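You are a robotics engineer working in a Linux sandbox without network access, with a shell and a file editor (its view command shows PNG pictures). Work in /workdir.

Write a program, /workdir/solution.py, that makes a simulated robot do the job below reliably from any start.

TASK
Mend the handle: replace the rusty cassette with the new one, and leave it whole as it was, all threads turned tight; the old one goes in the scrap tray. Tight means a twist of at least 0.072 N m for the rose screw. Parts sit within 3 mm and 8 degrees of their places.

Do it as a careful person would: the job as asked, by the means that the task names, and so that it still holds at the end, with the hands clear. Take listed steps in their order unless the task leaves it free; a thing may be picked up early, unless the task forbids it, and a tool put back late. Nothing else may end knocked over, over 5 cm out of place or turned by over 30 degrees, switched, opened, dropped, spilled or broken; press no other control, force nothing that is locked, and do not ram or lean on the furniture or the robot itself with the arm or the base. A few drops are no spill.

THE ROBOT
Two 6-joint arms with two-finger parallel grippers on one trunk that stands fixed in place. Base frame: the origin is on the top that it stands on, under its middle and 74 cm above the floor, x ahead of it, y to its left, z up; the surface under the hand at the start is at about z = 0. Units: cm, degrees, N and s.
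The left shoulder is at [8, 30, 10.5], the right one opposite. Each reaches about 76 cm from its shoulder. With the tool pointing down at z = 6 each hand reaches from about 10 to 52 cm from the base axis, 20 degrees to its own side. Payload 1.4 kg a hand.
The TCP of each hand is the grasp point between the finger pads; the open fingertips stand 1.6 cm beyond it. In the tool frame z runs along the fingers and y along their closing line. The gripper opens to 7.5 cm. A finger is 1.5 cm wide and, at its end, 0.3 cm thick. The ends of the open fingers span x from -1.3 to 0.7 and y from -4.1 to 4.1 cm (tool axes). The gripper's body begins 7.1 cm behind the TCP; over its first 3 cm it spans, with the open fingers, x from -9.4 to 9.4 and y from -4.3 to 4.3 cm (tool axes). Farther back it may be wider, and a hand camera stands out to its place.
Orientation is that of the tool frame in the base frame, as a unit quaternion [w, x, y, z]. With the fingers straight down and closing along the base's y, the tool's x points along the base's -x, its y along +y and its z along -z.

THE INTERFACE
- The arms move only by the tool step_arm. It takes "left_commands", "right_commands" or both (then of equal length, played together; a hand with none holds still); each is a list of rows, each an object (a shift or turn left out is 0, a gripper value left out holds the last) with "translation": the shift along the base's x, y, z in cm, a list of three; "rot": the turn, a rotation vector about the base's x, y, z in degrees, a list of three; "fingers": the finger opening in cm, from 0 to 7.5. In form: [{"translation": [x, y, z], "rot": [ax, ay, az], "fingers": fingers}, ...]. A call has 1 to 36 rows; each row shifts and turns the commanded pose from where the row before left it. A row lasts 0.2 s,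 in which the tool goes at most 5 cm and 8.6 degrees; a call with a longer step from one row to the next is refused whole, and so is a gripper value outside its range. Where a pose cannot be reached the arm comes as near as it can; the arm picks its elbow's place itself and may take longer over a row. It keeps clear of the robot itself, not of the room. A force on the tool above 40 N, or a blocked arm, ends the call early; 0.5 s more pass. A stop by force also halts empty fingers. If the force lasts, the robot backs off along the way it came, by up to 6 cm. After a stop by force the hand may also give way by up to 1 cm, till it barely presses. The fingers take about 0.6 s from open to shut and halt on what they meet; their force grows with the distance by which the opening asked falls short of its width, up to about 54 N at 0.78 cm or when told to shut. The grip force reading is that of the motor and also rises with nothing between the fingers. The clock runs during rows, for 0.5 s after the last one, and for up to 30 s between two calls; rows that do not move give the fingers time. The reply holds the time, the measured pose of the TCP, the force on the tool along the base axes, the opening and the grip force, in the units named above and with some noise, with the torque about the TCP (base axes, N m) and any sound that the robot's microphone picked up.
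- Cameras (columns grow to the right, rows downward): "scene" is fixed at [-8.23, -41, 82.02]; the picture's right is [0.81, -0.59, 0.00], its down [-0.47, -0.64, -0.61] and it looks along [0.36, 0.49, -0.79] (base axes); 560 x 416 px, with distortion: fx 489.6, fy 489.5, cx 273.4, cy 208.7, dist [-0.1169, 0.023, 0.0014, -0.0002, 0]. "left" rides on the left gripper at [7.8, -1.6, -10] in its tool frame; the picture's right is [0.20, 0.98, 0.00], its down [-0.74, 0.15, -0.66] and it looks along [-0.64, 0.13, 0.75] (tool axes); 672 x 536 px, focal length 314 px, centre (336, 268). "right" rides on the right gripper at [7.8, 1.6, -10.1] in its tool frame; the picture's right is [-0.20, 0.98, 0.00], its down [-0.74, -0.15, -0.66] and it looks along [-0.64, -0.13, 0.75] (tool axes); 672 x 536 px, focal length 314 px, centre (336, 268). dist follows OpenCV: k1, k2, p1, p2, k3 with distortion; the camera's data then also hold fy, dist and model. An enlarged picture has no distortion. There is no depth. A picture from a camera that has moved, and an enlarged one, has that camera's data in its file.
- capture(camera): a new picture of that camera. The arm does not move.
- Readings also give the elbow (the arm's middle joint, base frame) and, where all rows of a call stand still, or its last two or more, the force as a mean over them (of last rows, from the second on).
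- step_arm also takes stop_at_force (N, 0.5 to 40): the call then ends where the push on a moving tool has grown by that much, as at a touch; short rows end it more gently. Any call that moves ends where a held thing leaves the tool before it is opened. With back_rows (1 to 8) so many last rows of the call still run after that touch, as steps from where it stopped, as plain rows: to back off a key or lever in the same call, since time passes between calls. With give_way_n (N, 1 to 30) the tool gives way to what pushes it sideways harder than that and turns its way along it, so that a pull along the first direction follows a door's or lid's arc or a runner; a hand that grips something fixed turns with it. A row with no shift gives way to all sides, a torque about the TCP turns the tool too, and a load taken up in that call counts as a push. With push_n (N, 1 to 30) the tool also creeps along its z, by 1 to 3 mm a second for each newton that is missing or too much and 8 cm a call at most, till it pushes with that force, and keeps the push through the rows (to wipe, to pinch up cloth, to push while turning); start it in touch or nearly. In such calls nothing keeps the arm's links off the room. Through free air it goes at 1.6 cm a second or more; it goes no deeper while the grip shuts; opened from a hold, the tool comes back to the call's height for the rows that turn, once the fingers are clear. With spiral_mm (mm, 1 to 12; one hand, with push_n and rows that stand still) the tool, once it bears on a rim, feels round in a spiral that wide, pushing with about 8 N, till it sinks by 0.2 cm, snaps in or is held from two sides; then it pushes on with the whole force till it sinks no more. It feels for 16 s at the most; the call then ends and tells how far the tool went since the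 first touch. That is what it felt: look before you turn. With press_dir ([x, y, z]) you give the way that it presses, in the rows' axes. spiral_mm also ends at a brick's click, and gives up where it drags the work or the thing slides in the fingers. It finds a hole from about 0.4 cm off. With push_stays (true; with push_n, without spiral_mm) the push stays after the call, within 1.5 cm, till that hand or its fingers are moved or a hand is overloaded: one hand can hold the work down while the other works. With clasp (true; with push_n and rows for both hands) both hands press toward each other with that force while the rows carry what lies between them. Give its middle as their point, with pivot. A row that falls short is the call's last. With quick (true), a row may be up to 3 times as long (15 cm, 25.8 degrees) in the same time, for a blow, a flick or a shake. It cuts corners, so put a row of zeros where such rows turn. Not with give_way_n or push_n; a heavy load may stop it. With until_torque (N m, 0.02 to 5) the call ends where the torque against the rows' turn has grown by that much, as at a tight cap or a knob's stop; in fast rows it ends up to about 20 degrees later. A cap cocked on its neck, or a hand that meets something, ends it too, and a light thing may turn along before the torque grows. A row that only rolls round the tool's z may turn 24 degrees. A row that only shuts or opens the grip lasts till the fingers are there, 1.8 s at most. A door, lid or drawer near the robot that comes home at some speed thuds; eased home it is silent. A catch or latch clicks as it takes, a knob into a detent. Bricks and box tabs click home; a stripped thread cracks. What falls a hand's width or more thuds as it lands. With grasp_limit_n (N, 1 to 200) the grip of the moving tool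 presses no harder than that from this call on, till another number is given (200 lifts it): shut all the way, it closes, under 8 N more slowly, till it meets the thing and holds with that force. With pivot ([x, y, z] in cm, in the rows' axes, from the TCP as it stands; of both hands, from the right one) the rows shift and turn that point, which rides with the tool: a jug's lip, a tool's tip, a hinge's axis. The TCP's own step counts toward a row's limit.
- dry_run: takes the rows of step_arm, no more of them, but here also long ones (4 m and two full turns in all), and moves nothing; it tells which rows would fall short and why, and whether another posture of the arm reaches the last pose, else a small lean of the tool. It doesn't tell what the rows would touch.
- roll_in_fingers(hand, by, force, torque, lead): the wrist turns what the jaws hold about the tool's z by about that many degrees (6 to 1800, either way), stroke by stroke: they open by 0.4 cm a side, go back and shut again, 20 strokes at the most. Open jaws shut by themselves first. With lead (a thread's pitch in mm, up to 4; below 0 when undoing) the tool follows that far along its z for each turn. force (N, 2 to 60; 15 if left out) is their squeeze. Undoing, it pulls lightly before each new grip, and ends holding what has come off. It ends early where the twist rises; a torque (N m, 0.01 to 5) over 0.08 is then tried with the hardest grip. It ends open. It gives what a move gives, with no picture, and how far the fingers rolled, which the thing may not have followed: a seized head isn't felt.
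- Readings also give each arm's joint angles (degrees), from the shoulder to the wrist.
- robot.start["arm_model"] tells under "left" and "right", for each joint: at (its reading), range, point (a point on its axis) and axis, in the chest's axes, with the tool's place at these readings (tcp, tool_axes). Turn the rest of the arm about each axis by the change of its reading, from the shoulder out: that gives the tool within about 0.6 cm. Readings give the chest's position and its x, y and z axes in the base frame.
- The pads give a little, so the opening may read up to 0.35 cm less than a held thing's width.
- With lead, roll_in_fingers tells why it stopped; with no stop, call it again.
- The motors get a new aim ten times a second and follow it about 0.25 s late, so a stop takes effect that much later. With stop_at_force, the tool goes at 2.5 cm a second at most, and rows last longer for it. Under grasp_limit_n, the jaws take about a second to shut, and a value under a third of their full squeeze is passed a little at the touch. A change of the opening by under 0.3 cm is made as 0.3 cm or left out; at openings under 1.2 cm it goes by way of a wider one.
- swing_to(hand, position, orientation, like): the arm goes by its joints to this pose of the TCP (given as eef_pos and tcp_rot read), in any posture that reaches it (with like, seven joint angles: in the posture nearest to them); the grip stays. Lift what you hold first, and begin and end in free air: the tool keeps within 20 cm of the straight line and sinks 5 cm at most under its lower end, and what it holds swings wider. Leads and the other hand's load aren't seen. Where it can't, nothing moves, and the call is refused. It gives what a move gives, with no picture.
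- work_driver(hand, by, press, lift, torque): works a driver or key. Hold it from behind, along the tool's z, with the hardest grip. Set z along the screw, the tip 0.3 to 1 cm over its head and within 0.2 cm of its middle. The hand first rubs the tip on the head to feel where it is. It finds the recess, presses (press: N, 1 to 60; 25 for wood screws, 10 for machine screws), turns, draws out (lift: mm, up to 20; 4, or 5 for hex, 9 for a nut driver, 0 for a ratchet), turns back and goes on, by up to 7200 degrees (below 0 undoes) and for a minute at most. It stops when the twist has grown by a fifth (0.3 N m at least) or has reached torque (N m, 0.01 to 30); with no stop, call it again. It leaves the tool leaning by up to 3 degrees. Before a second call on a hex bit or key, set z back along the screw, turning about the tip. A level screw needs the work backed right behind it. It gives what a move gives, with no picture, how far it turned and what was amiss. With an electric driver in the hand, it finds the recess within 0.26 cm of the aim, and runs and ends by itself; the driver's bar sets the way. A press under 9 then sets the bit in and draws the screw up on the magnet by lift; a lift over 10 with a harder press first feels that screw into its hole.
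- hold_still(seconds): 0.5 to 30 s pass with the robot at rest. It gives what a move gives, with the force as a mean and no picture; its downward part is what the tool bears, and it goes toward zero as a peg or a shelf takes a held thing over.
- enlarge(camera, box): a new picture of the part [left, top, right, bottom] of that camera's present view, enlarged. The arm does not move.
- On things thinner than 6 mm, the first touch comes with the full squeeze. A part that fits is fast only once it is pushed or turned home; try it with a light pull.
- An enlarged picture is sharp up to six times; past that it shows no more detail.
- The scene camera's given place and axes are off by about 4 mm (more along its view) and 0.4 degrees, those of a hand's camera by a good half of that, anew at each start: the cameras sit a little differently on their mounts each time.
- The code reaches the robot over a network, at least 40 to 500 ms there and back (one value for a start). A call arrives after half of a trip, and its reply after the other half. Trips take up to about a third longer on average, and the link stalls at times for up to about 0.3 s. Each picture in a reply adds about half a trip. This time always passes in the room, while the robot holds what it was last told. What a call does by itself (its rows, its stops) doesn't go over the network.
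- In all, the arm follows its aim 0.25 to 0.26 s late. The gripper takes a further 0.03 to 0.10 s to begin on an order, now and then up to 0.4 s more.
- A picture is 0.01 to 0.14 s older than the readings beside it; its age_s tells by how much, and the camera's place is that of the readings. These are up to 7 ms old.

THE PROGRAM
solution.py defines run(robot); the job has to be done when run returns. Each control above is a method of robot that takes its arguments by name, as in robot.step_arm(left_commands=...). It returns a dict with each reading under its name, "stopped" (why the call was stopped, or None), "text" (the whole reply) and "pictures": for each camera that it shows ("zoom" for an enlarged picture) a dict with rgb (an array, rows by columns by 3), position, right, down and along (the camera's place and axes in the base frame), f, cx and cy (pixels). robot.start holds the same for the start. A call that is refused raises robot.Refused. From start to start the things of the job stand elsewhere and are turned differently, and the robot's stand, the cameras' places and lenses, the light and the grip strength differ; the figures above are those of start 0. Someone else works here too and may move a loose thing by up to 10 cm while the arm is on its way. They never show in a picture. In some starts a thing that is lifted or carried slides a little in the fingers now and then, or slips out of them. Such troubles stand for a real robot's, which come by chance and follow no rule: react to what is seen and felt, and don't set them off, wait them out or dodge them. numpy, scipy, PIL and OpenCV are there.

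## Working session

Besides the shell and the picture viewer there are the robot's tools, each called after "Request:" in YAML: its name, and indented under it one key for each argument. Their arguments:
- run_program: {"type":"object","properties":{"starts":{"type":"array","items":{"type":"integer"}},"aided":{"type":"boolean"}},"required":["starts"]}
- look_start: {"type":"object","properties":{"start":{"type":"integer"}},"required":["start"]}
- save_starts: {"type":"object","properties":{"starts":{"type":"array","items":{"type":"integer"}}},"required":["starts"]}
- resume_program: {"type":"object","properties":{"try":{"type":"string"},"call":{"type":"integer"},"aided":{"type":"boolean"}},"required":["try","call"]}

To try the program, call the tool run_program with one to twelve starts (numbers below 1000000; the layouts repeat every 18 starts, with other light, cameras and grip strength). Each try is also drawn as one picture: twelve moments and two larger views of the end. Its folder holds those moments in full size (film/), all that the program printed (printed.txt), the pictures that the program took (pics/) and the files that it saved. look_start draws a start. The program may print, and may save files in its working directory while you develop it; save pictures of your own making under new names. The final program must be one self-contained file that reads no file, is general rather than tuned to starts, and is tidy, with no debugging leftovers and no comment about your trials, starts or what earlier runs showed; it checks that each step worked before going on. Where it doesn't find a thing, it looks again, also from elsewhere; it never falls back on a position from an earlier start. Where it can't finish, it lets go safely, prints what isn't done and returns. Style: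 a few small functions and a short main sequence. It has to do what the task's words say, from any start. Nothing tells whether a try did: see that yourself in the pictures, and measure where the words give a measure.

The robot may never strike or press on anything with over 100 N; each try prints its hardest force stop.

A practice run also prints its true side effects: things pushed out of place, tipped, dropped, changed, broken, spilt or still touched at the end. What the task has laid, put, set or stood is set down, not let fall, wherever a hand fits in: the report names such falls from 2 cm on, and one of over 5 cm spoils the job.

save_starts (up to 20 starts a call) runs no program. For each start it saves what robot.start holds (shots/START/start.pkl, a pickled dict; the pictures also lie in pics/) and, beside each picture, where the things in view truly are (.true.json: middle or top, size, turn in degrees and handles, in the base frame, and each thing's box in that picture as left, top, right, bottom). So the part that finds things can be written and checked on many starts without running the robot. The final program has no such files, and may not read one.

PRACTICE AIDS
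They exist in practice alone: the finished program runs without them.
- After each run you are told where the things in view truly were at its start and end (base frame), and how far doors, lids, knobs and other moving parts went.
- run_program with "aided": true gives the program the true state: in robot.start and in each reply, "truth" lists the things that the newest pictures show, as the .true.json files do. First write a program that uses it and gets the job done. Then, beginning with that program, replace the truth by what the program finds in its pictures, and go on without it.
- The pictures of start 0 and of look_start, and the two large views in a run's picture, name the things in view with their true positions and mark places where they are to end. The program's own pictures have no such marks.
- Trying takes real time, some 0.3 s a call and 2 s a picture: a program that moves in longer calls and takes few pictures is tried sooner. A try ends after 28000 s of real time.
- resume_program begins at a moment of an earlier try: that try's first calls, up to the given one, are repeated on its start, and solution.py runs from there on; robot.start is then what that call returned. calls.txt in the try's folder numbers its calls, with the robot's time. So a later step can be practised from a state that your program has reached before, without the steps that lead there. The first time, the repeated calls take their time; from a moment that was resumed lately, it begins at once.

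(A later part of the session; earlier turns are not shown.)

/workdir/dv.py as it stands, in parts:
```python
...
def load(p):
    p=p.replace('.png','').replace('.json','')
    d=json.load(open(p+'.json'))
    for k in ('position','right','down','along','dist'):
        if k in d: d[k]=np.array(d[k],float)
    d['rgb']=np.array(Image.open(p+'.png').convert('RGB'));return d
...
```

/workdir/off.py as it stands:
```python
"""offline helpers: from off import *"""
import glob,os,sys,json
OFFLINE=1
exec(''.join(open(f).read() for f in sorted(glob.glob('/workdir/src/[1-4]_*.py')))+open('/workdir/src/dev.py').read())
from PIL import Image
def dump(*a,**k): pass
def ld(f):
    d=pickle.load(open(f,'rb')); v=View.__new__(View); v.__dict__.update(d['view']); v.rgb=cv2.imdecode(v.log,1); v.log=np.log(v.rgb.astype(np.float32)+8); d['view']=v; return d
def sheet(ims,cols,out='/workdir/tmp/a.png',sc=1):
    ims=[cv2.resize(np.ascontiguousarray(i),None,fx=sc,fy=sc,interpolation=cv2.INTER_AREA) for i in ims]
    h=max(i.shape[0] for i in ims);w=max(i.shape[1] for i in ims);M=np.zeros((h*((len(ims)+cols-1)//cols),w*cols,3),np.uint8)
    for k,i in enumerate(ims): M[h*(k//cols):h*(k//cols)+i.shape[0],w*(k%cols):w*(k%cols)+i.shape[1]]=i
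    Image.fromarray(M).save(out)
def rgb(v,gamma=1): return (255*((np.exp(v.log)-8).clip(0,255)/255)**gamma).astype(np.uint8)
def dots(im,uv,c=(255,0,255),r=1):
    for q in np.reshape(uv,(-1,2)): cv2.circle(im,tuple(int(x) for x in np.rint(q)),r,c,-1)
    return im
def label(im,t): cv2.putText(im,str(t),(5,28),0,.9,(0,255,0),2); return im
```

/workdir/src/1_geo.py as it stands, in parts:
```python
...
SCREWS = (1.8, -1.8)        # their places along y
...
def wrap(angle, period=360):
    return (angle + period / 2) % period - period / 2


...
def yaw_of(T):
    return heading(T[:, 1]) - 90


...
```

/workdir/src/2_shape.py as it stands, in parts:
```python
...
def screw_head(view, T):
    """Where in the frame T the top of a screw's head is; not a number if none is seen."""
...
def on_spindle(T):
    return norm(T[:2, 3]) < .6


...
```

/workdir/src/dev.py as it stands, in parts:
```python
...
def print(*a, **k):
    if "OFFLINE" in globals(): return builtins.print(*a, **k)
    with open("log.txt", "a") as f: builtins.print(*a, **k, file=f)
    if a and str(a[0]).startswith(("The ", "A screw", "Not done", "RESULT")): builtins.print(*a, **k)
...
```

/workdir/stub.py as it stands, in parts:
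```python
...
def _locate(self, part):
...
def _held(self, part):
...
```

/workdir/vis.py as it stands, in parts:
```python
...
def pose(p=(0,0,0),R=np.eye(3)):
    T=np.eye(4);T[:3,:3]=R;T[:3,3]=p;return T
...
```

```bash
cd /workdir; cat src/2_see.py; cat src/2_shape.py; cat src/dev.py src/dev_end.py
```

```text
# ---------------------------------------------------------------- pictures

class View:
    """A picture with its camera's pose T; log holds the colours' logarithms."""

    def __init__(self, picture):
        u, _, vt = np.linalg.svd(np.transpose([picture["right"], picture["down"], picture["along"]]))
        self.T = pose(picture["position"], u @ vt)
        self.f, self.centre = picture["f"], np.array([picture["cx"], picture["cy"]]) - .5
        rgb = np.ascontiguousarray(picture["rgb"])
        if picture.get("dist") is not None:
            K = np.array([[self.f, 0, self.centre[0]], [0, picture["fy"], self.centre[1]], [0, 0, 1]])
            rgb = cv2.undistort(rgb, K, np.array(picture["dist"], float))
        self.size = np.array(rgb.shape[1::-1])
        self.log = np.log(rgb.astype(np.float32) + 8)

    def project(self, points, camera=None):
        c = apply(inv(self.T if camera is None else camera), points)
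        return self.centre + self.f * c[..., :2] / np.maximum(c[..., 2:], .5)

    def rays(self, pixels):
        xy = (np.asarray(pixels, float) - self.centre) / self.f
        return np.concatenate([xy, np.ones_like(xy[..., :1])], -1)

    def hit(self, pixels, z, camera=None):
        """Where the pixels' rays meet the plane at height z."""
        T = self.T if camera is None else camera
        rays = self.rays(pixels) @ T[:3, :3].T
        return T[:3, 3] + rays * (z - T[2, 3]) / rays[..., 2:]

    def shows(self, pixels, margin=3):
        return np.all((pixels > margin) & (pixels < self.size - 1 - margin), axis=-1)

    def scale(self, point):
        """Pixels a cm at the point."""
        return self.f / max(apply(inv(self.T), point)[2], 1)

    def blurred(self, sigma):
        return cv2.GaussianBlur(self.log, (0, 0), sigma)


def sample(image, pixels):
    return np.concatenate([cv2.remap(image, rows, None, cv2.INTER_LINEAR, borderMode=cv2.BORDER_REPLICATE)
                           for rows in np.array_split(pixels.astype(np.float32), len(pixels) // 30000 + 1)])


def placed(points, places):
    """The points at each of the places (x, y, z, yaw)."""
    turned = (points[:, 0] + 1j * points[:, 1]) * np.exp(1j * np.radians(places[:, 3:]))
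    return np.stack([turned.real, turned.imag, 0 * turned.real + points[:, 2]], -1) + places[:, None, :3]


def mean_at(view, image, points, places, unseen):
    """For each place, the image's mean over the points."""
    pixels = view.project(placed(points, places))
    return np.where(view.shows(pixels), sample(image, pixels), unseen).mean(1)


def match_door(view, places):
    """The place that best shows a white slab with a dark brown handle on it and none round it."""
    image = view.blurred(1)
    pale, light = image[..., 2] - image[..., 0], image[..., 1]
    bright = light > np.percentile(light, 60) - .7
    wood, white = np.percentile(pale[bright], [20, 97])
    slab = np.clip((pale - wood) / (white - wood) * 3 - 1, 0, 1).astype(np.float32) * bright
    brown = (~bright & (pale < (wood + white) / 2)).astype(np.float32)
    table = (1 - slab) * np.where(bright, 1, .5).astype(np.float32)
    points = grid(np.arange(-8, 8.1, 2), np.linspace(-7, 16, 12), [DOOR_TOP])
    within = outside(points, -7, 7, -6, 15) == 0
    handle = np.r_[grid([-1.5, 0, 1.5], [-1.5, 0, 1.5], [6.1]), grid([0], np.arange(11), [9.8])]
    score = (mean_at(view, slab, points[within], places, .4) + mean_at(view, table, points[~within], places, .5)
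             + .7 * mean_at(view, brown, handle, places, .2))
    return flat(*places[score.argmax()])


def door_edges(view, reach):
    """The edges of the door's top, each as (number, two rays through it, its doubt in pixels)."""
    image = view.blurred(.8)
    pixels = view.project(grid(np.linspace(-5, 5, 15), np.linspace(-4, 13, 21), [DOOR_TOP]))
    pixels = pixels[view.shows(pixels)]
    if len(pixels) < 10:
        return []
    colours = sample(image, pixels[None])[0]
    white = np.median(colours[colours[:, 2] >= np.percentile(colours[:, 2], 90) - .2], axis=0)
    edges = []
    for k in range(4):
        a, b = DOOR[k], DOOR[(k + 1) % 4]
        points = np.linspace(a, b, 100)[2:-2]
        points = points[view.shows(view.project(points), -reach / 2)]
        pixels = view.project(points)
        if len(points) < 12 or norm(pixels[-1] - pixels[0]) < 30:
            continue
        normal = unit(pixels[-1] - pixels[0])[::-1] * [1, -1]
        normal *= np.sign(normal @ (view.project(points[0] + np.cross(b - a, [0, 0, .01])) - pixels[0]))
        face = np.mean((view.project(points - [0, 0, DOOR_TOP]) - pixels) @ normal)
        found = white_edge(view, image, white, pixels[0], pixels[-1], normal, reach, face > 4)
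        if found is not None:
            edges.append((k, unit(view.rays(found)), .3 if face < 0 else 3 if face < 5 else .6))
    return edges


def white_edge(view, image, white, start, end, normal, reach, innermost):
    """Two pixels on the straight line near start-end at which the white ends, or None."""
    count = int(norm(end - start) / 3)
    base, offsets, each = np.linspace(start, end, count), np.arange(-reach - 6, reach + 7), np.arange(count)
    pixels = base[:, None] + offsets[:, None] * normal
    profile = sample(image, pixels)
    drop = -np.gradient(profile[..., 1:].mean(-1), axis=1)
    inner, outer = np.roll(profile, 3, 1), np.roll(profile, -4, 1)
    votes = (np.clip(drop / .03, 0, 1) * view.shows(pixels) * (outer[..., 0] > inner[..., 0] - .8)
             * (abs(inner[..., 2] - inner[..., 0] - white[2] + white[0]) < .13) * (inner[..., 2] > white[2] - .6))
    ends = grid(*[np.arange(2 * reach + 1) + 6] * 2)
    lines = np.rint(np.linspace(ends[:, 0], ends[:, 1], count).T).astype(int)
    score = (votes * (1 + drop))[each, lines].sum(1)
    best, rivals = score.argmax(), score * np.all(ends < ends[score.argmax()] - 3, axis=1)
    if innermost and rivals.max() > score[best] / 2:
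        best = rivals.argmax()
    near = lines[best][:, None] + np.arange(-2, 3)
    peak = near[each, drop[each[:, None], near].argmax(1)]
    before, at, after = (drop[each, peak + i] for i in (-1, 0, 1))
    offset = offsets[peak] + (before - after) / 2 / np.minimum(before - 2 * at + after, -1e-6)
    good = (votes[each, peak] > .4) & (at >= before) & (at >= after)
    for tolerance in (1.5, 1, .7, .7):
        if good.sum() < max(10, count / 6):
            return None
        line = np.polyfit(each[good], offset[good], 1)
        good &= abs(np.polyval(line, each) - offset) < tolerance
    along = each[good].mean() + each[good].std() * np.array([-1, 1])
    return start + np.outer(along / (count - 1), end - start) + np.outer(np.polyval(line, along), normal)


def edge_misfit(camera, edges):
    return np.concatenate([rays @ camera[:3, :3].T @ unit(np.cross(DOOR[k] - camera[:3, 3], DOOR[(k + 1) % 4] - DOOR[k]))
                           * 314 / doubt for k, rays, doubt in edges])


def fingertip(view):
    """The pixel of the near corner of the dark finger in an enlarged picture, or None."""
    red = view.blurred(1.5)[..., 0]
    finger, ground = np.percentile(red, [8, 60])
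    labels, _ = ndimage.label(red < .35 * finger + .65 * ground)
    if not labels[-1].any():
        return None
    rows, columns = np.nonzero(labels == np.bincount(labels[-1][labels[-1] > 0]).argmax())
    points = view.hit(np.c_[columns, rows], TIP, view.mount)
    front = points[:, 0].max()
    if not .3 < np.ptp(points[points[:, 0] > front - .4, 1]) < .85:
        return None
    return view.project([front, points[points[:, 0] > front - .06, 1].mean(), TIP], view.mount)


# ---------------------------------------------------------------- shapes

def ring(radius, z, y=0, count=48):
    a = np.arange(count) * 2 * np.pi / count
    return np.c_[radius * np.cos(a), y + radius * np.sin(a), z + 0 * a]


def drum(*profile):
    return np.concatenate([ring(radius, z) for radius, z in profile])


def square(side, z):
    return apply(flat(0, 0, z, 45), ring(side / 2 ** .5, 0, count=4))


def bar(half, bottom, top, length, bevel):
    return np.r_[grid([-half, half], [0, length - bevel], [bottom + bevel, top - bevel]),
                 grid([bevel - half, half - bevel], [0, length - bevel], [bottom, top]),
                 grid([bevel - half, half - bevel], [length], [bottom + bevel, top - bevel])]


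def along(loops, step=.1):
    """Points at even steps along closed lines, and the line's direction at each."""
    points, directions = [], []
    for loop in loops:
        sides = np.roll(loop, -1, 0) - loop
        ends = np.cumsum(norm(sides, axis=1))
        at = np.arange(step / 2, ends[-1], step)
        side = np.searchsorted(ends, at)
        directions.append(unit(sides[side]))
        points.append(loop[side] + sides[side] - (ends[side] - at)[:, None] * directions[-1])
    return np.concatenate(points), np.concatenate(directions)


def outline(view, T, bodies):
    """The outline of convex bodies at T as the view shows it, in their own frame."""
    pixels = [view.project(apply(T, body)).astype(np.float32) for body in bodies]
    hulls = [cv2.convexHull(each, returnPoints=False).ravel() for each in pixels]
    parts = []
    for body, hull in zip(bodies, hulls):
        points, directions = along([body[hull]])
        free = [all(cv2.pointPolygonTest(each[other], tuple(pixel), True) < 1 for each, other in zip(pixels, hulls))
                for pixel in view.project(apply(T, points))]
        parts.append((points[free], directions[free]))
    return tuple(map(np.concatenate, zip(*parts)))


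def slopes(view, sigma):
    """The colours' gradients as complex numbers, in units of the picture's grain."""
    down_, right = np.gradient(view.blurred(sigma), axis=(0, 1))
    slope = right + 1j * down_
    return slope / (3 * np.median(norm(slope[::4, ::4], axis=-1)) + .003)


def sample_complex(image, pixels):
    return sample(image.real, pixels) + 1j * sample(image.imag, pixels)


def normals(view, points, directions):
    return unit(view.project(points + .01 * directions) - view.project(points)) @ [1j, -1]


def on_edges(view, T, lines, places, blur):
    """For each of the places in the frame T, how well the lines run along edges there, up to 1."""
    slope = slopes(view, 1.5)
    field = ndimage.gaussian_filter((slope ** 2).sum(-1) / (norm(slope, axis=-1) ** 2 + 1), blur)
    points, ahead = (apply(T, placed(each, places)) for each in (lines[0], lines[0] + lines[1]))
    pixels = view.project(points)
    score = (sample_complex(field, pixels) / normals(view, points, ahead - points) ** 2).real
    return (score * view.shows(pixels)).mean(1)


def peaks(places, score, apart, least):
    """Up to three of the places that score best and lie apart, as poses."""
    for _ in range(3):
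        if score.max() > least:
            best = places[score.argmax()]
            peaks.score = score.max()  #DEV
            yield flat(*best)
            score = np.where(norm(places[:, :2] - best[:2], axis=1) < apart, -1, score)


def matches(view, T, lines, places, blur, least=-1):
    """The poses near T at which the lines run best along edges."""
    score = on_edges(view, T, lines, places, blur * view.scale(T[:3, 3]))
    return (T @ place for place in peaks(places, score, .25, least))


def nearest_edges(view, slope, points, directions, reach):
    """For each point of a line: whether an edge runs near it, its pixel, and the way to its brighter side."""
    normal, offsets = normals(view, points, directions), np.arange(-reach - 1, reach + 2)
    across = np.c_[normal.real, normal.imag]
    pixels = view.project(points)[:, None] + offsets[:, None] * across[:, None]
    turned = sample_complex(slope, pixels) / normal[:, None, None]
    strength, sideways = norm(turned.real, axis=-1), norm(turned.imag, axis=-1)
    crests = ((strength >= np.roll(strength, 1, 1)) & (strength >= np.roll(strength, -1, 1)) & (strength > .7)
              & (sideways < .5 * strength) & (abs(offsets) <= reach) & view.shows(pixels))
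    each, peak = np.arange(len(points)), np.argmax(crests * np.log1p(strength) / (1 + (offsets / reach) ** 2), 1)
    before, at, after = (strength[each, peak + i] for i in (-1, 0, 1))
    shift = np.clip((before - after) / 2 / np.minimum(before - 2 * at + after, -1e-6), -1, 1)
    brighter = np.sign(turned.real[each, peak].sum(-1))
    return crests[each, peak], pixels[each, peak] + shift[:, None] * across, brighter[:, None] * across


def fit_edges(view, T, lines_at, doubt):
    """Fits a pose near T, and how far light bleeds over edges. Gives it and the share of the lines seen."""
    slope, x, doubt = slopes(view, 1.2), np.zeros(7), np.r_[doubt, 1]
    for reach in (8, 5, 3, 2):
        now = T @ nudge(x)
        points, directions = lines_at(now)
        seen, edge, across = nearest_edges(view, slope, apply(now, points), directions @ now[:3, :3].T, reach)

        def misfit(x):
            return ((view.project(apply(T @ nudge(x), points)) - edge) * across).sum(1)[seen] - x[6]

        for _ in range(2):
            weight = 1 / (1 + (3 * misfit(x) / reach) ** 2)
            x = least_squares(lambda x: np.r_[weight * misfit(x) / 2.5, x / doubt], x, method="lm", ftol=1e-3).x
    fit_edges.x = x  #DEV
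    return T @ nudge(x), np.sum(abs(misfit(x)) < 1.5) / len(points)


@dataclass(eq=False)
class Part:
    """A thing whose frame T lies at the middle of its underside, and has no yaw when it is mounted."""
    name: str
    colours: tuple          # the least and most logarithms of red and blue over green, and of green over the picture's
    radius: float
    height: float
    seat: float = 0         # the height of its underside when mounted
    tip: float = 0          # the fingertips' height over its underside when it is held
    box: tuple = (0, 0, 0, 0)   # seen from above, it reaches its radius beyond this rectangle
    bodies: tuple = ()      # convex clouds of points
    marks: tuple = ()       # closed lines on its top
    period: int = 180       # it is the same after this turn
    turns: tuple = (0,)     # the yaws at which it is sought
    yaws: tuple = tuple(range(-180, 180, 15))   # from where it can be gripped
    snaps: bool = False     # it is a push fit
    T: np.ndarray = None

    def mounted(self):
        return [flat(0, 0, self.seat, yaw) for yaw in range(0, 360, self.period)]

    def solid(self):
        return (self.T, *self.box, self.radius, self.T[2, 3] + max(self.height, 1.7))

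    def band(self, low, high, step):
        """Points at its top's height that lie between low and high beyond its outline."""
        x0, x1, y0, y1 = np.add(self.box, np.array([-1, 1, -1, 1]) * (self.radius + high))
        points = grid(*(np.linspace(a, b, int((b - a) / step) + 2) for a, b in ((x0, x1), (y0, y1))), [self.height])
        beyond = outside(points, *self.box) - self.radius
        return points[(beyond >= low) & (beyond <= high + .01)]

    def lines(self, view, T, marks=None):
        lines = [outline(view, T, self.bodies)] + [along([mark]) for mark in self.marks[:marks]]
        return tuple(map(np.concatenate, zip(*lines)))

    def fits(self, view, T, reach, turn, count):
        """So many poses, at most reach and turn from T, that fit its edges, each with the share that it explains."""
        shifts, doubt = np.linspace(-reach, reach, 2 * int(reach / .12) + 1), np.array([.5, .5, .4, 4, 4, 6])
        lines = [each[::3] for each in self.lines(view, T, marks=1 if turn > 15 else None)]
        places = grid(shifts, shifts, [0], range(-12, 13, 2) if any(self.box) else [0])
        for T in islice(matches(view, T, lines, places, .08), count):
            if self.marks:  # the first is round, and the others tell its yaw
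                T, share = fit_edges(view, T, lambda T: self.lines(view, T, marks=1), doubt * [1, 1, 1, 1, 1, .01])
            if self.marks[1:]:
                T = next(matches(view, T, along(self.marks[1:]), grid([0], [0], [0], range(-turn, turn + 1, 2)), .03))
            if len(self.marks) != 1:
                T, share = fit_edges(view, T, lambda T: self.lines(view, T), doubt)
            yield T, share

    def measure(self, view, guesses, reach, turn):
        """Its pose by its edges, near one of the guesses, or None."""
        best, most = None, .45
        for T, share in chain.from_iterable(self.fits(view, T, reach, turn, 1 if i else 3) for i, T in enumerate(guesses)):
            if share > most + .02:
                best, most = T, share
            if most > .8:
                break
        self.share = most  #DEV
        return best

    def alike(self, view):
        """How like the part's colour each pixel is, up to 1."""
        image = view.blurred(.8)
        colours = np.dstack([image[..., [0, 2]] - image[..., 1:2], image[..., 1] - np.percentile(image[..., 1], 60)])
        return np.exp(-norm((colours - np.clip(colours, *self.colours)) / [.1, .1, .2], axis=-1) ** 2).astype(np.float32)

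    def likely(self, view, places):
        """The places at which the picture looks like the part, the best first."""
        alike, step = self.alike(view), 1.6 if self.box[0] else .8
        places = places[view.shows(view.project(places[:, :3])) & (unit(view.T[:3, 3] - places[:, :3])[:, 2] > .55)]
        within = mean_at(view, alike, self.band(-9, -.3, step), places, .3) if len(places) else np.zeros(0)
        places, within = places[within > .4], within[within > .4]
        if not len(places):
            return []
        score = within - mean_at(view, alike, self.band(.8, 1.9, step), places, .1)
        if not any(self.box):
            score += on_edges(view, np.eye(4), along([ring(self.radius, self.height)], .4), places, 2)
        return list(peaks(places, score, 2, .35))


class Tray(Part):
    def mounted(self):
        return []

    def measure(self, view, guesses, reach, turn):
        """Its pose by the ground over which its colour is seen both at the floor and at the rim, or None."""
        ground = grid(*[np.arange(-10, 10, .2)] * 2, [0], [0]) + [*guesses[0][:2, 3], 0, 0]
        covered = mean_at(view, self.alike(view), grid([0], [0], [0, self.height]), ground, 0) > .75
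        covered = ndimage.binary_opening(covered.reshape(100, 100), iterations=2).ravel()
        if covered.sum() < 1200:
            return None
        centre, sides, yaw = cv2.minAreaRect(ground[covered, :2].astype(np.float32))
        self.share = sides  #DEV
        if abs(np.sort(sides) - [10, 12]).max() < 2.5:
            return flat(*centre, 0, yaw + 90 * (sides[1] > sides[0]))


def screw_head(view, T):
    """Where in the frame T the top of a screw's head is; not a number if none is seen."""
    found = T
    for x, y, step in ((1.8, .5, .025), (.04, .04, .008)):
        places = grid(np.arange(-x, x, step), np.arange(-y, y, step), [0], [0])
        found = next(matches(view, found, along([ring(.29, 0), ring(.36, 0)], .06), places, .015, .4), None)
        if found is None:
            return np.full(3, np.nan)
    return (inv(T) @ found)[:3, 3]


def handle_parts():
    brown = (.25, -1.5, -3), (.65, -.5, -1.05)
    cassette = dict(radius=2.44, height=1, seat=3.5, tip=.25, bodies=(drum((2.44, 0), (2.44, 1)),),
                    marks=(ring(2.44, 1), square(.86, 1), *(ring(.3, 1, y) for y in SCREWS)))
    corners = grid([-5.3, 5.3], [-4.3, 4.3], [0])
    return [
        Part("lever", brown, 1, 4, 6.1, 2, (0, 0, 0, 10), period=360, turns=range(0, 360, 10), yaws=(-90, 90), snaps=True,
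             bodies=(drum((1.2, 0), (1.2, .3)), drum((1, 0), (1, 3.88), (.85, 4.03)), bar(.85, 2.85, 3.82, 11, .2))),
        Part("cover", brown, 2.84, 2.6, 3.5, .9, period=360, snaps=True,
             bodies=(drum((2.83, 0), (2.85, 2.25), (2.7, 2.6)),), marks=(ring(.68, 2.6),)),
        Part("plate", ((-.1, -.2, -.8), (.15, .1, -.15)), 2.5, .8, 4.5, .3,
             yaws=(*range(-45, 46, 15), *range(135, 226, 15)),
             bodies=(drum((2.5, 0), (2.5, .8)),), marks=(ring(2.5, .8), square(.86, .8))),
        Part("rusty cassette", ((.5, -1.2, -1.5), (1, -.5, -.2)), **cassette),
        Part("new cassette", ((-2, .15, -1.5), (-.25, 1, .5)), **cassette),
        Tray("tray", ((.9, -1.3, -3), (2.5, .3, 1)), .7, 2.2, box=(-5.3, 5.3, -4.3, 4.3), turns=range(0, 180, 10),
             bodies=(np.concatenate([corner + drum((.7, 0), (.7, 2.2)) for corner in corners]),))]


def on_spindle(T):
    return norm(T[:2, 3]) < .6


def resting(part, origin, yaw=0):
    """The places (x, y, z, yaw) on the table and the door at which a part may lie."""
    step = .8 if any(part.box) else .35
    places = grid(np.arange(4, 58, step), np.arange(-54, 46, step), [0], np.add(part.turns, yaw)) - np.r_[origin, 0]
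    places[outside(places, -7, 7, -6, 15) == 0, 2] = DOOR_TOP
    return places


import pickle, copy, time
np.set_printoptions(precision=2, suppress=True, linewidth=200)
import builtins
def print(*a, **k):
    if "OFFLINE" in globals(): return builtins.print(*a, **k)
    with open("log.txt", "a") as f: builtins.print(*a, **k, file=f)
    if a and str(a[0]).startswith(("The ", "A screw", "Not done", "RESULT")): builtins.print(*a, **k)
DUMPS = [0]
TRUTH = {}
def dump(name, hand, view, **more):
    DUMPS[0] += 1
    v = dict(view.__dict__); v["log"] = cv2.imencode(".png", np.rint(np.exp(view.log) - 8).clip(0, 255).astype(np.uint8))[1]
    v = {k: x for k, x in v.items() if k in ("T", "f", "centre", "size", "log", "mount")}
    pickle.dump(dict(view=v, tool=hand.tool, side=hand.side, width=hand.width, origin=hand.origin, error=hand.error, truth=TRUTH.get("now"), **more), open(f"d{DUMPS[0]:03d}_{name}.pkl", "wb"))
class Spy:
    def __init__(s, robot): s.r = robot; s.start = pickle.load(open(f'/workdir/runs/{RESUME[0]}/start.pkl', 'rb')) if RESUME else robot.start; pickle.dump(dict(s.start), open('start.pkl', 'wb')); s.Refused = robot.Refused; s.n = 0; TRUTH["start"] = robot.start.get("truth")
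    def __getattr__(s, name):
        def call(**k):
            r = getattr(s.r, name)(**k); s.n += 1
            if "truth" in r and r.get("pictures"): TRUTH["now"] = r["truth"]; TRUTH.setdefault("last", {t["name"]: t for t in TRUTH["start"] or []}).update({t["name"]: t for t in r["truth"]})
            if r.get("heard"): print("   HEARD", r["heard"], "at", r.get("time_s"))
            if "time_s" in r: TRUTH["t"] = r["time_s"]
            TRUTH["n"] = s.n
            return r
        return call
def true_things(word):
    return [(t["centre"], t["yaw"], t.get("tilt")) for t in TRUTH.get("now") or [] if word in t["name"] and "centre" in t]
STATE = {}
NAMES = {"lever": "door lever", "cover": "rose cover", "plate": "rose plate", "tray": "scrap tray"}
def spindle():
    c = [t for t in TRUTH["start"] if t["name"] == "rose cover"][0]["centre"]
    return np.array([c[0], c[1], 0])
def true_pose(name, truth=None):
    for t in truth or TRUTH.get("now") or []:
        if t["name"] == NAMES.get(name, name) and "centre" in t:
            T = flat(*(np.r_[t["centre"][:2], t["foot_top_z"][0]] - spindle()), t["yaw"] + (0 if name == "tray" else 90))
            return T @ pose([0, -4.93, 0]) if name == "lever" else T
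RESUME = None   # (run folder, step)
def _checkpoints():
    depth, count = [0], [0]
    def wrap_(f):
        def g(job, *a, **k):
            if depth[0]: return f(job, *a, **k)
            count[0] += 1
            if RESUME and count[0] == 1:
                wides = {h.side: h.wide for h in job.hands}
                s = pickle.load(open(f"/workdir/runs/{RESUME[0]}/step{RESUME[1]:02d}.pkl", "rb"))
                for h, d in zip(job.hands, s["hands"]): h.__dict__.update(d)
                for p, T in zip(job.parts + [job.tray], s["parts"]): p.T = T
                job.__dict__.update(s["job"]); job.hand = None if s["hand"] is None else job.hands[s["hand"]]
                TRUTH.update(s["truth"]); job.robot.n = TRUTH["n"]
                for h in job.hands: h.wide = wides[h.side]
            if RESUME and count[0] < RESUME[1]: return
            pickle.dump(dict(hands=[{k: v for k, v in h.__dict__.items() if k not in ("robot", "reply")} | {"wide": None} for h in job.hands], parts=[p.T for p in job.parts + [job.tray]], truth=TRUTH,
                job={k: v for k, v in job.__dict__.items() if k in ("origin", "held")}, hand=None if job.hand is None else job.hands.index(job.hand)), open(f"step{count[0]:02d}.pkl", "wb"))
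            print(f"=== STEP {count[0]} {getattr(f, 'n', f.__name__)} after call {TRUTH.get('n')} t {TRUTH.get('t')}")
            depth[0] += 1
            try: return f(job, *a, **k)
            finally: depth[0] -= 1
        return g
    for n in ("survey", "find", "bring", "undo", "tighten"): setattr(Job, n, wrap_(getattr(Job, n)))
def report(job, part, view, T, found):
    true = true_pose(part.name) if TRUTH.get("start") else None
    dump("wide" if T is None else "held" if job.held is not None and part is not job.tray else "locate", job.hand, view, part=part.name, T=T, found=found, true=true)
    if T is None: return
    show = lambda A: None if A is None else f"{A[:3, 3]} {yaw_of(A):.0f}"
    print("   see", part.name, show(T), "->", None if found is None else f"{(found - T)[:3, 3]} {rotvec(found[:3, :3] @ T[:3, :3].T).round(1)}", np.round(getattr(part, "share", 0), 2),
          "| err", None if found is None or true is None else f"{(found - true)[:3, 3].round(1)} {wrap(yaw_of(found) - yaw_of(true), part.period):.0f}", true_things(NAMES.get(part.name, part.name)) if found is None else "")
def screws(hand, note, pic=False):
    if not TRUTH.get("start"): return
    hand.zoom([0, 0, 5.5], 3.5)
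    S = spindle()
    print(f"{note:14s}", [((np.array(t["centre"]) - S).round(2).tolist(), t["tilt"], t["foot_top_z"][0]) + ((t["yaw"],) if "screw" not in t["name"] or pic else ()) for t in TRUTH["now"] if t["name"] in ("rose screw", "rose plate", "new cassette")], hand.force)
_checkpoints()
_run = run
def run(robot):
    try: _run(robot); print("RESULT ended", TRUTH["t"])
    except Failed as e: print("RESULT failed", e, TRUTH["t"])
    except Exception as e:
        import traceback
        print(traceback.format_exc()); print("RESULT CRASH", repr(e)[:100], TRUTH.get("t"))
```

```bash
cd /workdir; cat t11.py; cat ins4.py; cat x8.py; ls runs/054_start200 | head -50
```

```text
from off import *
for run in sys.argv[1:]:
    print(run)
    for f in sorted(glob.glob(f'{run}/d*_locate.pkl')+glob.glob(f'{run}/d*_held.pkl'))[:60]:
        d=pickle.load(open(f,'rb'))
        if d['part']!='plate' or d['found'] is None: continue
        T=d['found']; d=ld(f); v=d['view']
        seated=on_spindle(T) and T[2,3]<4.8
        o=np.array([screw_head(v,T@pose([0,y,1.7 if seated else 1.2])) for y in SCREWS])[:,:2]
        print('  ',os.path.basename(f),T[:3,3],round(yaw_of(T),1),o.ravel())
import sys,glob,re
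for d in sorted(glob.glob(f'runs/{sys.argv[1]}_*')):
    print(d[5:]); own=turn=drop='';n=0
    for l in open(d+'/log.txt'):
        if l.startswith('   own'): own=re.sub(r'\s+',' ',l[7:-1])
        if l.startswith('   turn'): turn=re.sub(r'\s+',' ',re.search(r'read (\[.*?\])',l)[1]+re.search(r'turn (\[.*?\])',l)[1])
        if l.startswith('drop'):
            t=eval(l[15:l.rindex(')]')+2]); drop=' '.join(f'{x[1]}/{x[2]}' for x in t[1:])+f' c{(t[0][3]+180)%180-90:.0f} p{(t[1][3]+180)%180-90:.0f}'
        if l.startswith('truly') and own:
            t=eval(l[15:l.rindex(')]')+2]); s=t[2:]
            r='ok' if len(s)==2 and all(x[1]==0 and x[2]==3.3 for x in s) else ' '.join(f'{x[1]}/{x[2]}@{x[0][0]},{x[0][1]}' for x in s if x[1])+(' LOST' if len(s)<2 else '')
            print('  ',own,turn,drop,'->',r); own=''
            if len(s)<2 or max(x[1] for x in s)>60: break
_m = Job.mount
def mount(job, part):
    _m(job, part)
    if part is job.plate:
        for k in range(4): _m(job, part)
Job.mount = mount
calls.txt
d001_tip.pkl
d002_tip.pkl
d003_nodoor.pkl
d004_tip.pkl
d005_tip.pkl
d006_wide.pkl
d007_locate.pkl
d008_nodoor.pkl
d009_wide.pkl
d010_locate.pkl
d011_locate.pkl
d012_held.pkl
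d013_locate.pkl
d014_locate.pkl
d015_held.pkl
d016_locate.pkl
d017_nodoor.pkl
d018_locate.pkl
d019_held.pkl
d020_locate.pkl
d021_locate.pkl
d022_held.pkl
d023_locate.pkl
d024_locate.pkl
d025_wide.pkl
d026_locate.pkl
d027_locate.pkl
d028_locate.pkl
d029_nodoor.pkl
d030_locate.pkl
d031_wide.pkl
d032_locate.pkl
d033_nodoor.pkl
d034_locate.pkl
d035_nodoor.pkl
d036_locate.pkl
d037_held.pkl
d038_locate.pkl
d039_nodoor.pkl
d040_locate.pkl
d041_nodoor.pkl
d042_locate.pkl
d043_held.pkl
d044_locate.pkl
d045_nodoor.pkl
d046_locate.pkl
d047_held.pkl
d048_locate.pkl
d049_locate.pkl
```

```bash
cd /workdir; ls runs | sed 's/_start.*//' | sort | uniq -c | tail -22 | tr '\n' ' '; echo; cat off.py; cat > t12.py <<'E'
from off import *
for run in sys.argv[1:]:
    print(run); n=0
    for f in sorted(glob.glob(f'{run}/d*_locate.pkl')+glob.glob(f'{run}/d*_held.pkl')):
        d=pickle.load(open(f,'rb'))
        if d['part']!='plate' or d['found'] is None: continue
        T=d['found']; d=ld(f); v=d['view']
        seated=on_spindle(T) and T[2,3]<4.8
        o=np.array([screw_head(v,T@pose([0,y,1.7 if seated else 1.2])) for y in SCREWS])[:,:2]
        print('  ',os.path.basename(f)[:-4].ljust(12),T[:3,3],round(yaw_of(T),1),'cam',round(wrap(yaw_of(d['tool'])-yaw_of(T))),o.ravel())
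        n+=1
        if n>5: break
E
OMP_NUM_THREADS=1 python3 t12.py runs/054_start20[0-7]
```

```text
      1 033      12 034      12 035       1 036       1 037      10 038       1 039       2 040       1 041       1 042       1 043       1 044       1 045       1 046       1 047       1 048       1 049       1 050       1 051       1 052       1 053      12 054 
"""offline helpers: from off import *"""
import glob,os,sys,json
OFFLINE=1
exec(''.join(open(f).read() for f in sorted(glob.glob('/workdir/src/[1-4]_*.py')))+open('/workdir/src/dev.py').read())
from PIL import Image
def dump(*a,**k): pass
def ld(f):
    d=pickle.load(open(f,'rb')); v=View.__new__(View); v.__dict__.update(d['view']); v.rgb=cv2.imdecode(v.log,1); v.log=np.log(v.rgb.astype(np.float32)+8); d['view']=v; return d
def sheet(ims,cols,out='/workdir/tmp/a.png',sc=1):
    ims=[cv2.resize(np.ascontiguousarray(i),None,fx=sc,fy=sc,interpolation=cv2.INTER_AREA) for i in ims]
    h=max(i.shape[0] for i in ims);w=max(i.shape[1] for i in ims);M=np.zeros((h*((len(ims)+cols-1)//cols),w*cols,3),np.uint8)
    for k,i in enumerate(ims): M[h*(k//cols):h*(k//cols)+i.shape[0],w*(k%cols):w*(k%cols)+i.shape[1]]=i
    Image.fromarray(M).save(out)
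def rgb(v,gamma=1): return (255*((np.exp(v.log)-8).clip(0,255)/255)**gamma).astype(np.uint8)
def dots(im,uv,c=(255,0,255),r=1):
    for q in np.reshape(uv,(-1,2)): cv2.circle(im,tuple(int(x) for x in np.rint(q)),r,c,-1)
    return im
def label(im,t): cv2.putText(im,str(t),(5,28),0,.9,(0,255,0),2); return im
runs/054_start200
   d018_locate  [ 0.   -0.    4.55] -0.2 cam 30 [ 0.01  0.   -0.01 -0.04]
   d019_held    [-6.3  14.48  6.87] -44.2 cam 30 [ 0.02  0.02  0.01 -0.03]
   d020_locate  [-6.47 14.44  3.69] -44.8 cam 30 [ 0.02  0.02 -0.01 -0.02]
   d049_locate  [-6.4  14.43  3.67] -45.1 cam 30 [ 0.02  0.02 -0.02 -0.02]
   d050_held    [-0.15 -0.    9.5 ] -0.7 cam 30 [ 0.01  0.03 -0.02  0.01]
   d054_locate  [ 0.02 -0.02  4.59] -1.7 cam 32 [-0.08 -0.04  0.02 -0.02]
runs/054_start201
   d026_locate  [-0.01 -0.    4.55] -0.4 cam 45 [ 0.01 -0.02  0.01 -0.04]
   d028_held    [ 6.69 -5.64  6.99] -44.7 cam 45 [-0.02  0.02 -0.03 -0.02]
   d029_locate  [ 6.4  -5.44  3.5 ] -45.0 cam 45 [-0.02  0.01 -0.03 -0.02]
   d042_locate  [ 6.39 -5.36  3.48] -44.6 cam 45 [-0.02  0.01 -0.04 -0.02]
   d043_held    [-0.06  0.04  9.39] 0.1 cam 45 [-0.    0.01 -0.03 -0.03]
   d047_locate  [-0.05  0.08  4.53] 0.9 cam 44 [ 0.01 -0.05 -0.03 -0.03]
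runs/054_start202
   d016_locate  [-0.02  0.01  4.55] 0.5 cam -31 [ 0.02  0.   -0.03 -0.02]
   d017_held    [-6.36 14.43  7.05] -46.0 cam -29 [-0.03 -0.02 -0.01 -0.07]
   d018_locate  [-6.46 14.47  3.53] -44.8 cam -29 [-0.03 -0.03  0.01 -0.1 ]
   d033_locate  [-6.41 14.48  3.52] -45.0 cam -29 [-0.03 -0.02 -0.   -0.08]
   d034_held    [0.08 0.16 9.35] 0.1 cam -30 [-0.04 -0.06 -0.03 -0.1 ]
   d038_locate  [0.15 0.11 4.6 ] -1.0 cam -29 [-0.05 -0.03 -0.68  0.4 ]
runs/054_start203
   d015_locate  [0.01 0.   4.54] 0.2 cam -1 [ 0.01  0.03  0.01 -0.01]
   d016_held    [ 6.53 -5.59  6.9 ] -45.1 cam 0 [-0.   -0.02  0.01 -0.05]
   d017_locate  [ 6.49 -5.35  3.42] -45.6 cam 1 [-0.04 -0.02  0.06 -0.04]
   d027_locate  [ 6.55 -5.46  3.36] -46.0 cam 1 [-0.04 -0.02  0.06 -0.04]
   d028_held    [-0.07  0.03  9.34] 0.2 cam -1 [-0.02 -0.02  0.04 -0.07]
   d032_locate  [-0.02  0.04  4.52] 2.0 cam -3 [ 0.06 -0.03 -0.42 -0.11]
runs/054_start204
   d015_locate  [0.02 0.02 4.51] -0.0 cam -1 [-0.02  0.03 -0.02 -0.03]
   d016_held    [ 6.4  -5.55  6.97] -44.8 cam 0 [-0.01  0.03 -0.03 -0.03]
   d017_locate  [ 6.37 -5.37  3.42] -45.9 cam 1 [-0.04  0.03 -0.02 -0.03]
   d026_locate  [ 6.42 -5.41  3.42] -45.9 cam 0 [-0.04  0.03 -0.02 -0.04]
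   d027_held    [-0.07  0.04  9.3 ] 0.4 cam 0 [-0.02  0.03 -0.03 -0.04]
   d031_locate  [-0.    0.04  4.44] -0.3 cam 1 [-0.03 -0.02 -0.01 -0.01]
runs/054_start205
   d016_locate  [ 0.01 -0.    4.54] 0.1 cam -31 [-0.    0.03 -0.05  0.  ]
   d017_held    [ 6.26 -5.25  6.81] -225.3 cam -30 [-0.03  0.02 -0.03  0.01]
   d018_locate  [ 6.37 -5.53  3.47] -224.8 cam -30 [-0.02  0.01 -0.03  0.01]
   d029_locate  [ 6.45 -5.69  3.37] -225.4 cam 151 [-0.04  0.02 -0.01  0.01]
   d030_held    [-0.33  0.07  9.41] -179.0 cam 149 [-0.03  0.02 -0.04  0.01]
   d034_locate  [0.03 0.01 4.5 ] -181.2 cam 150 [ 0.4  -0.21  0.03  0.03]
runs/054_start206
   d017_locate  [-0.05  0.04  4.56] -0.1 cam -164 [ 0.01 -0.01  0.04  0.02]
   d018_held    [-6.59 14.32  6.99] -225.1 cam -165 [-0.03  0.03 -0.03  0.04]
   d019_locate  [-6.44 14.48  3.45] -224.9 cam -165 [-0.03  0.02 -0.03  0.04]
   d028_locate  [-6.42 14.44  3.49] -225.0 cam -165 [-0.04  0.02 -0.02  0.04]
   d029_held    [-0.02  0.05  9.3 ] 0.3 cam -165 [-0.05  0.04 -0.02  0.06]
   d033_locate  [-0.07  0.04  4.58] 1.6 cam -167 [ 0.05 -0.03 -0.04 -0.02]
runs/054_start207
   d016_locate  [-0.01  0.03  4.55] 0.3 cam -45 [0.03 0.02 0.01 0.02]
   d018_locate  [-0.01 -0.05  4.54] -0.3 cam 38 [-0.03  0.01  0.01  0.03]
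   d019_locate  [-0.01 -0.07  4.5 ] -0.1 cam -45 [-0.02  0.02 -0.01  0.03]
   d020_held    [-6.1  14.38  6.71] -224.8 cam -45 [-0.03 -0.02 -0.03 -0.02]
   d021_locate  [-6.44 14.4   3.48] -224.9 cam -45 [-0.03 -0.02 -0.03 -0.02]
   d034_locate  [-6.44 14.22  3.5 ] -225.2 cam 135 [-0.05 -0.01 -0.04  0.  ]
```

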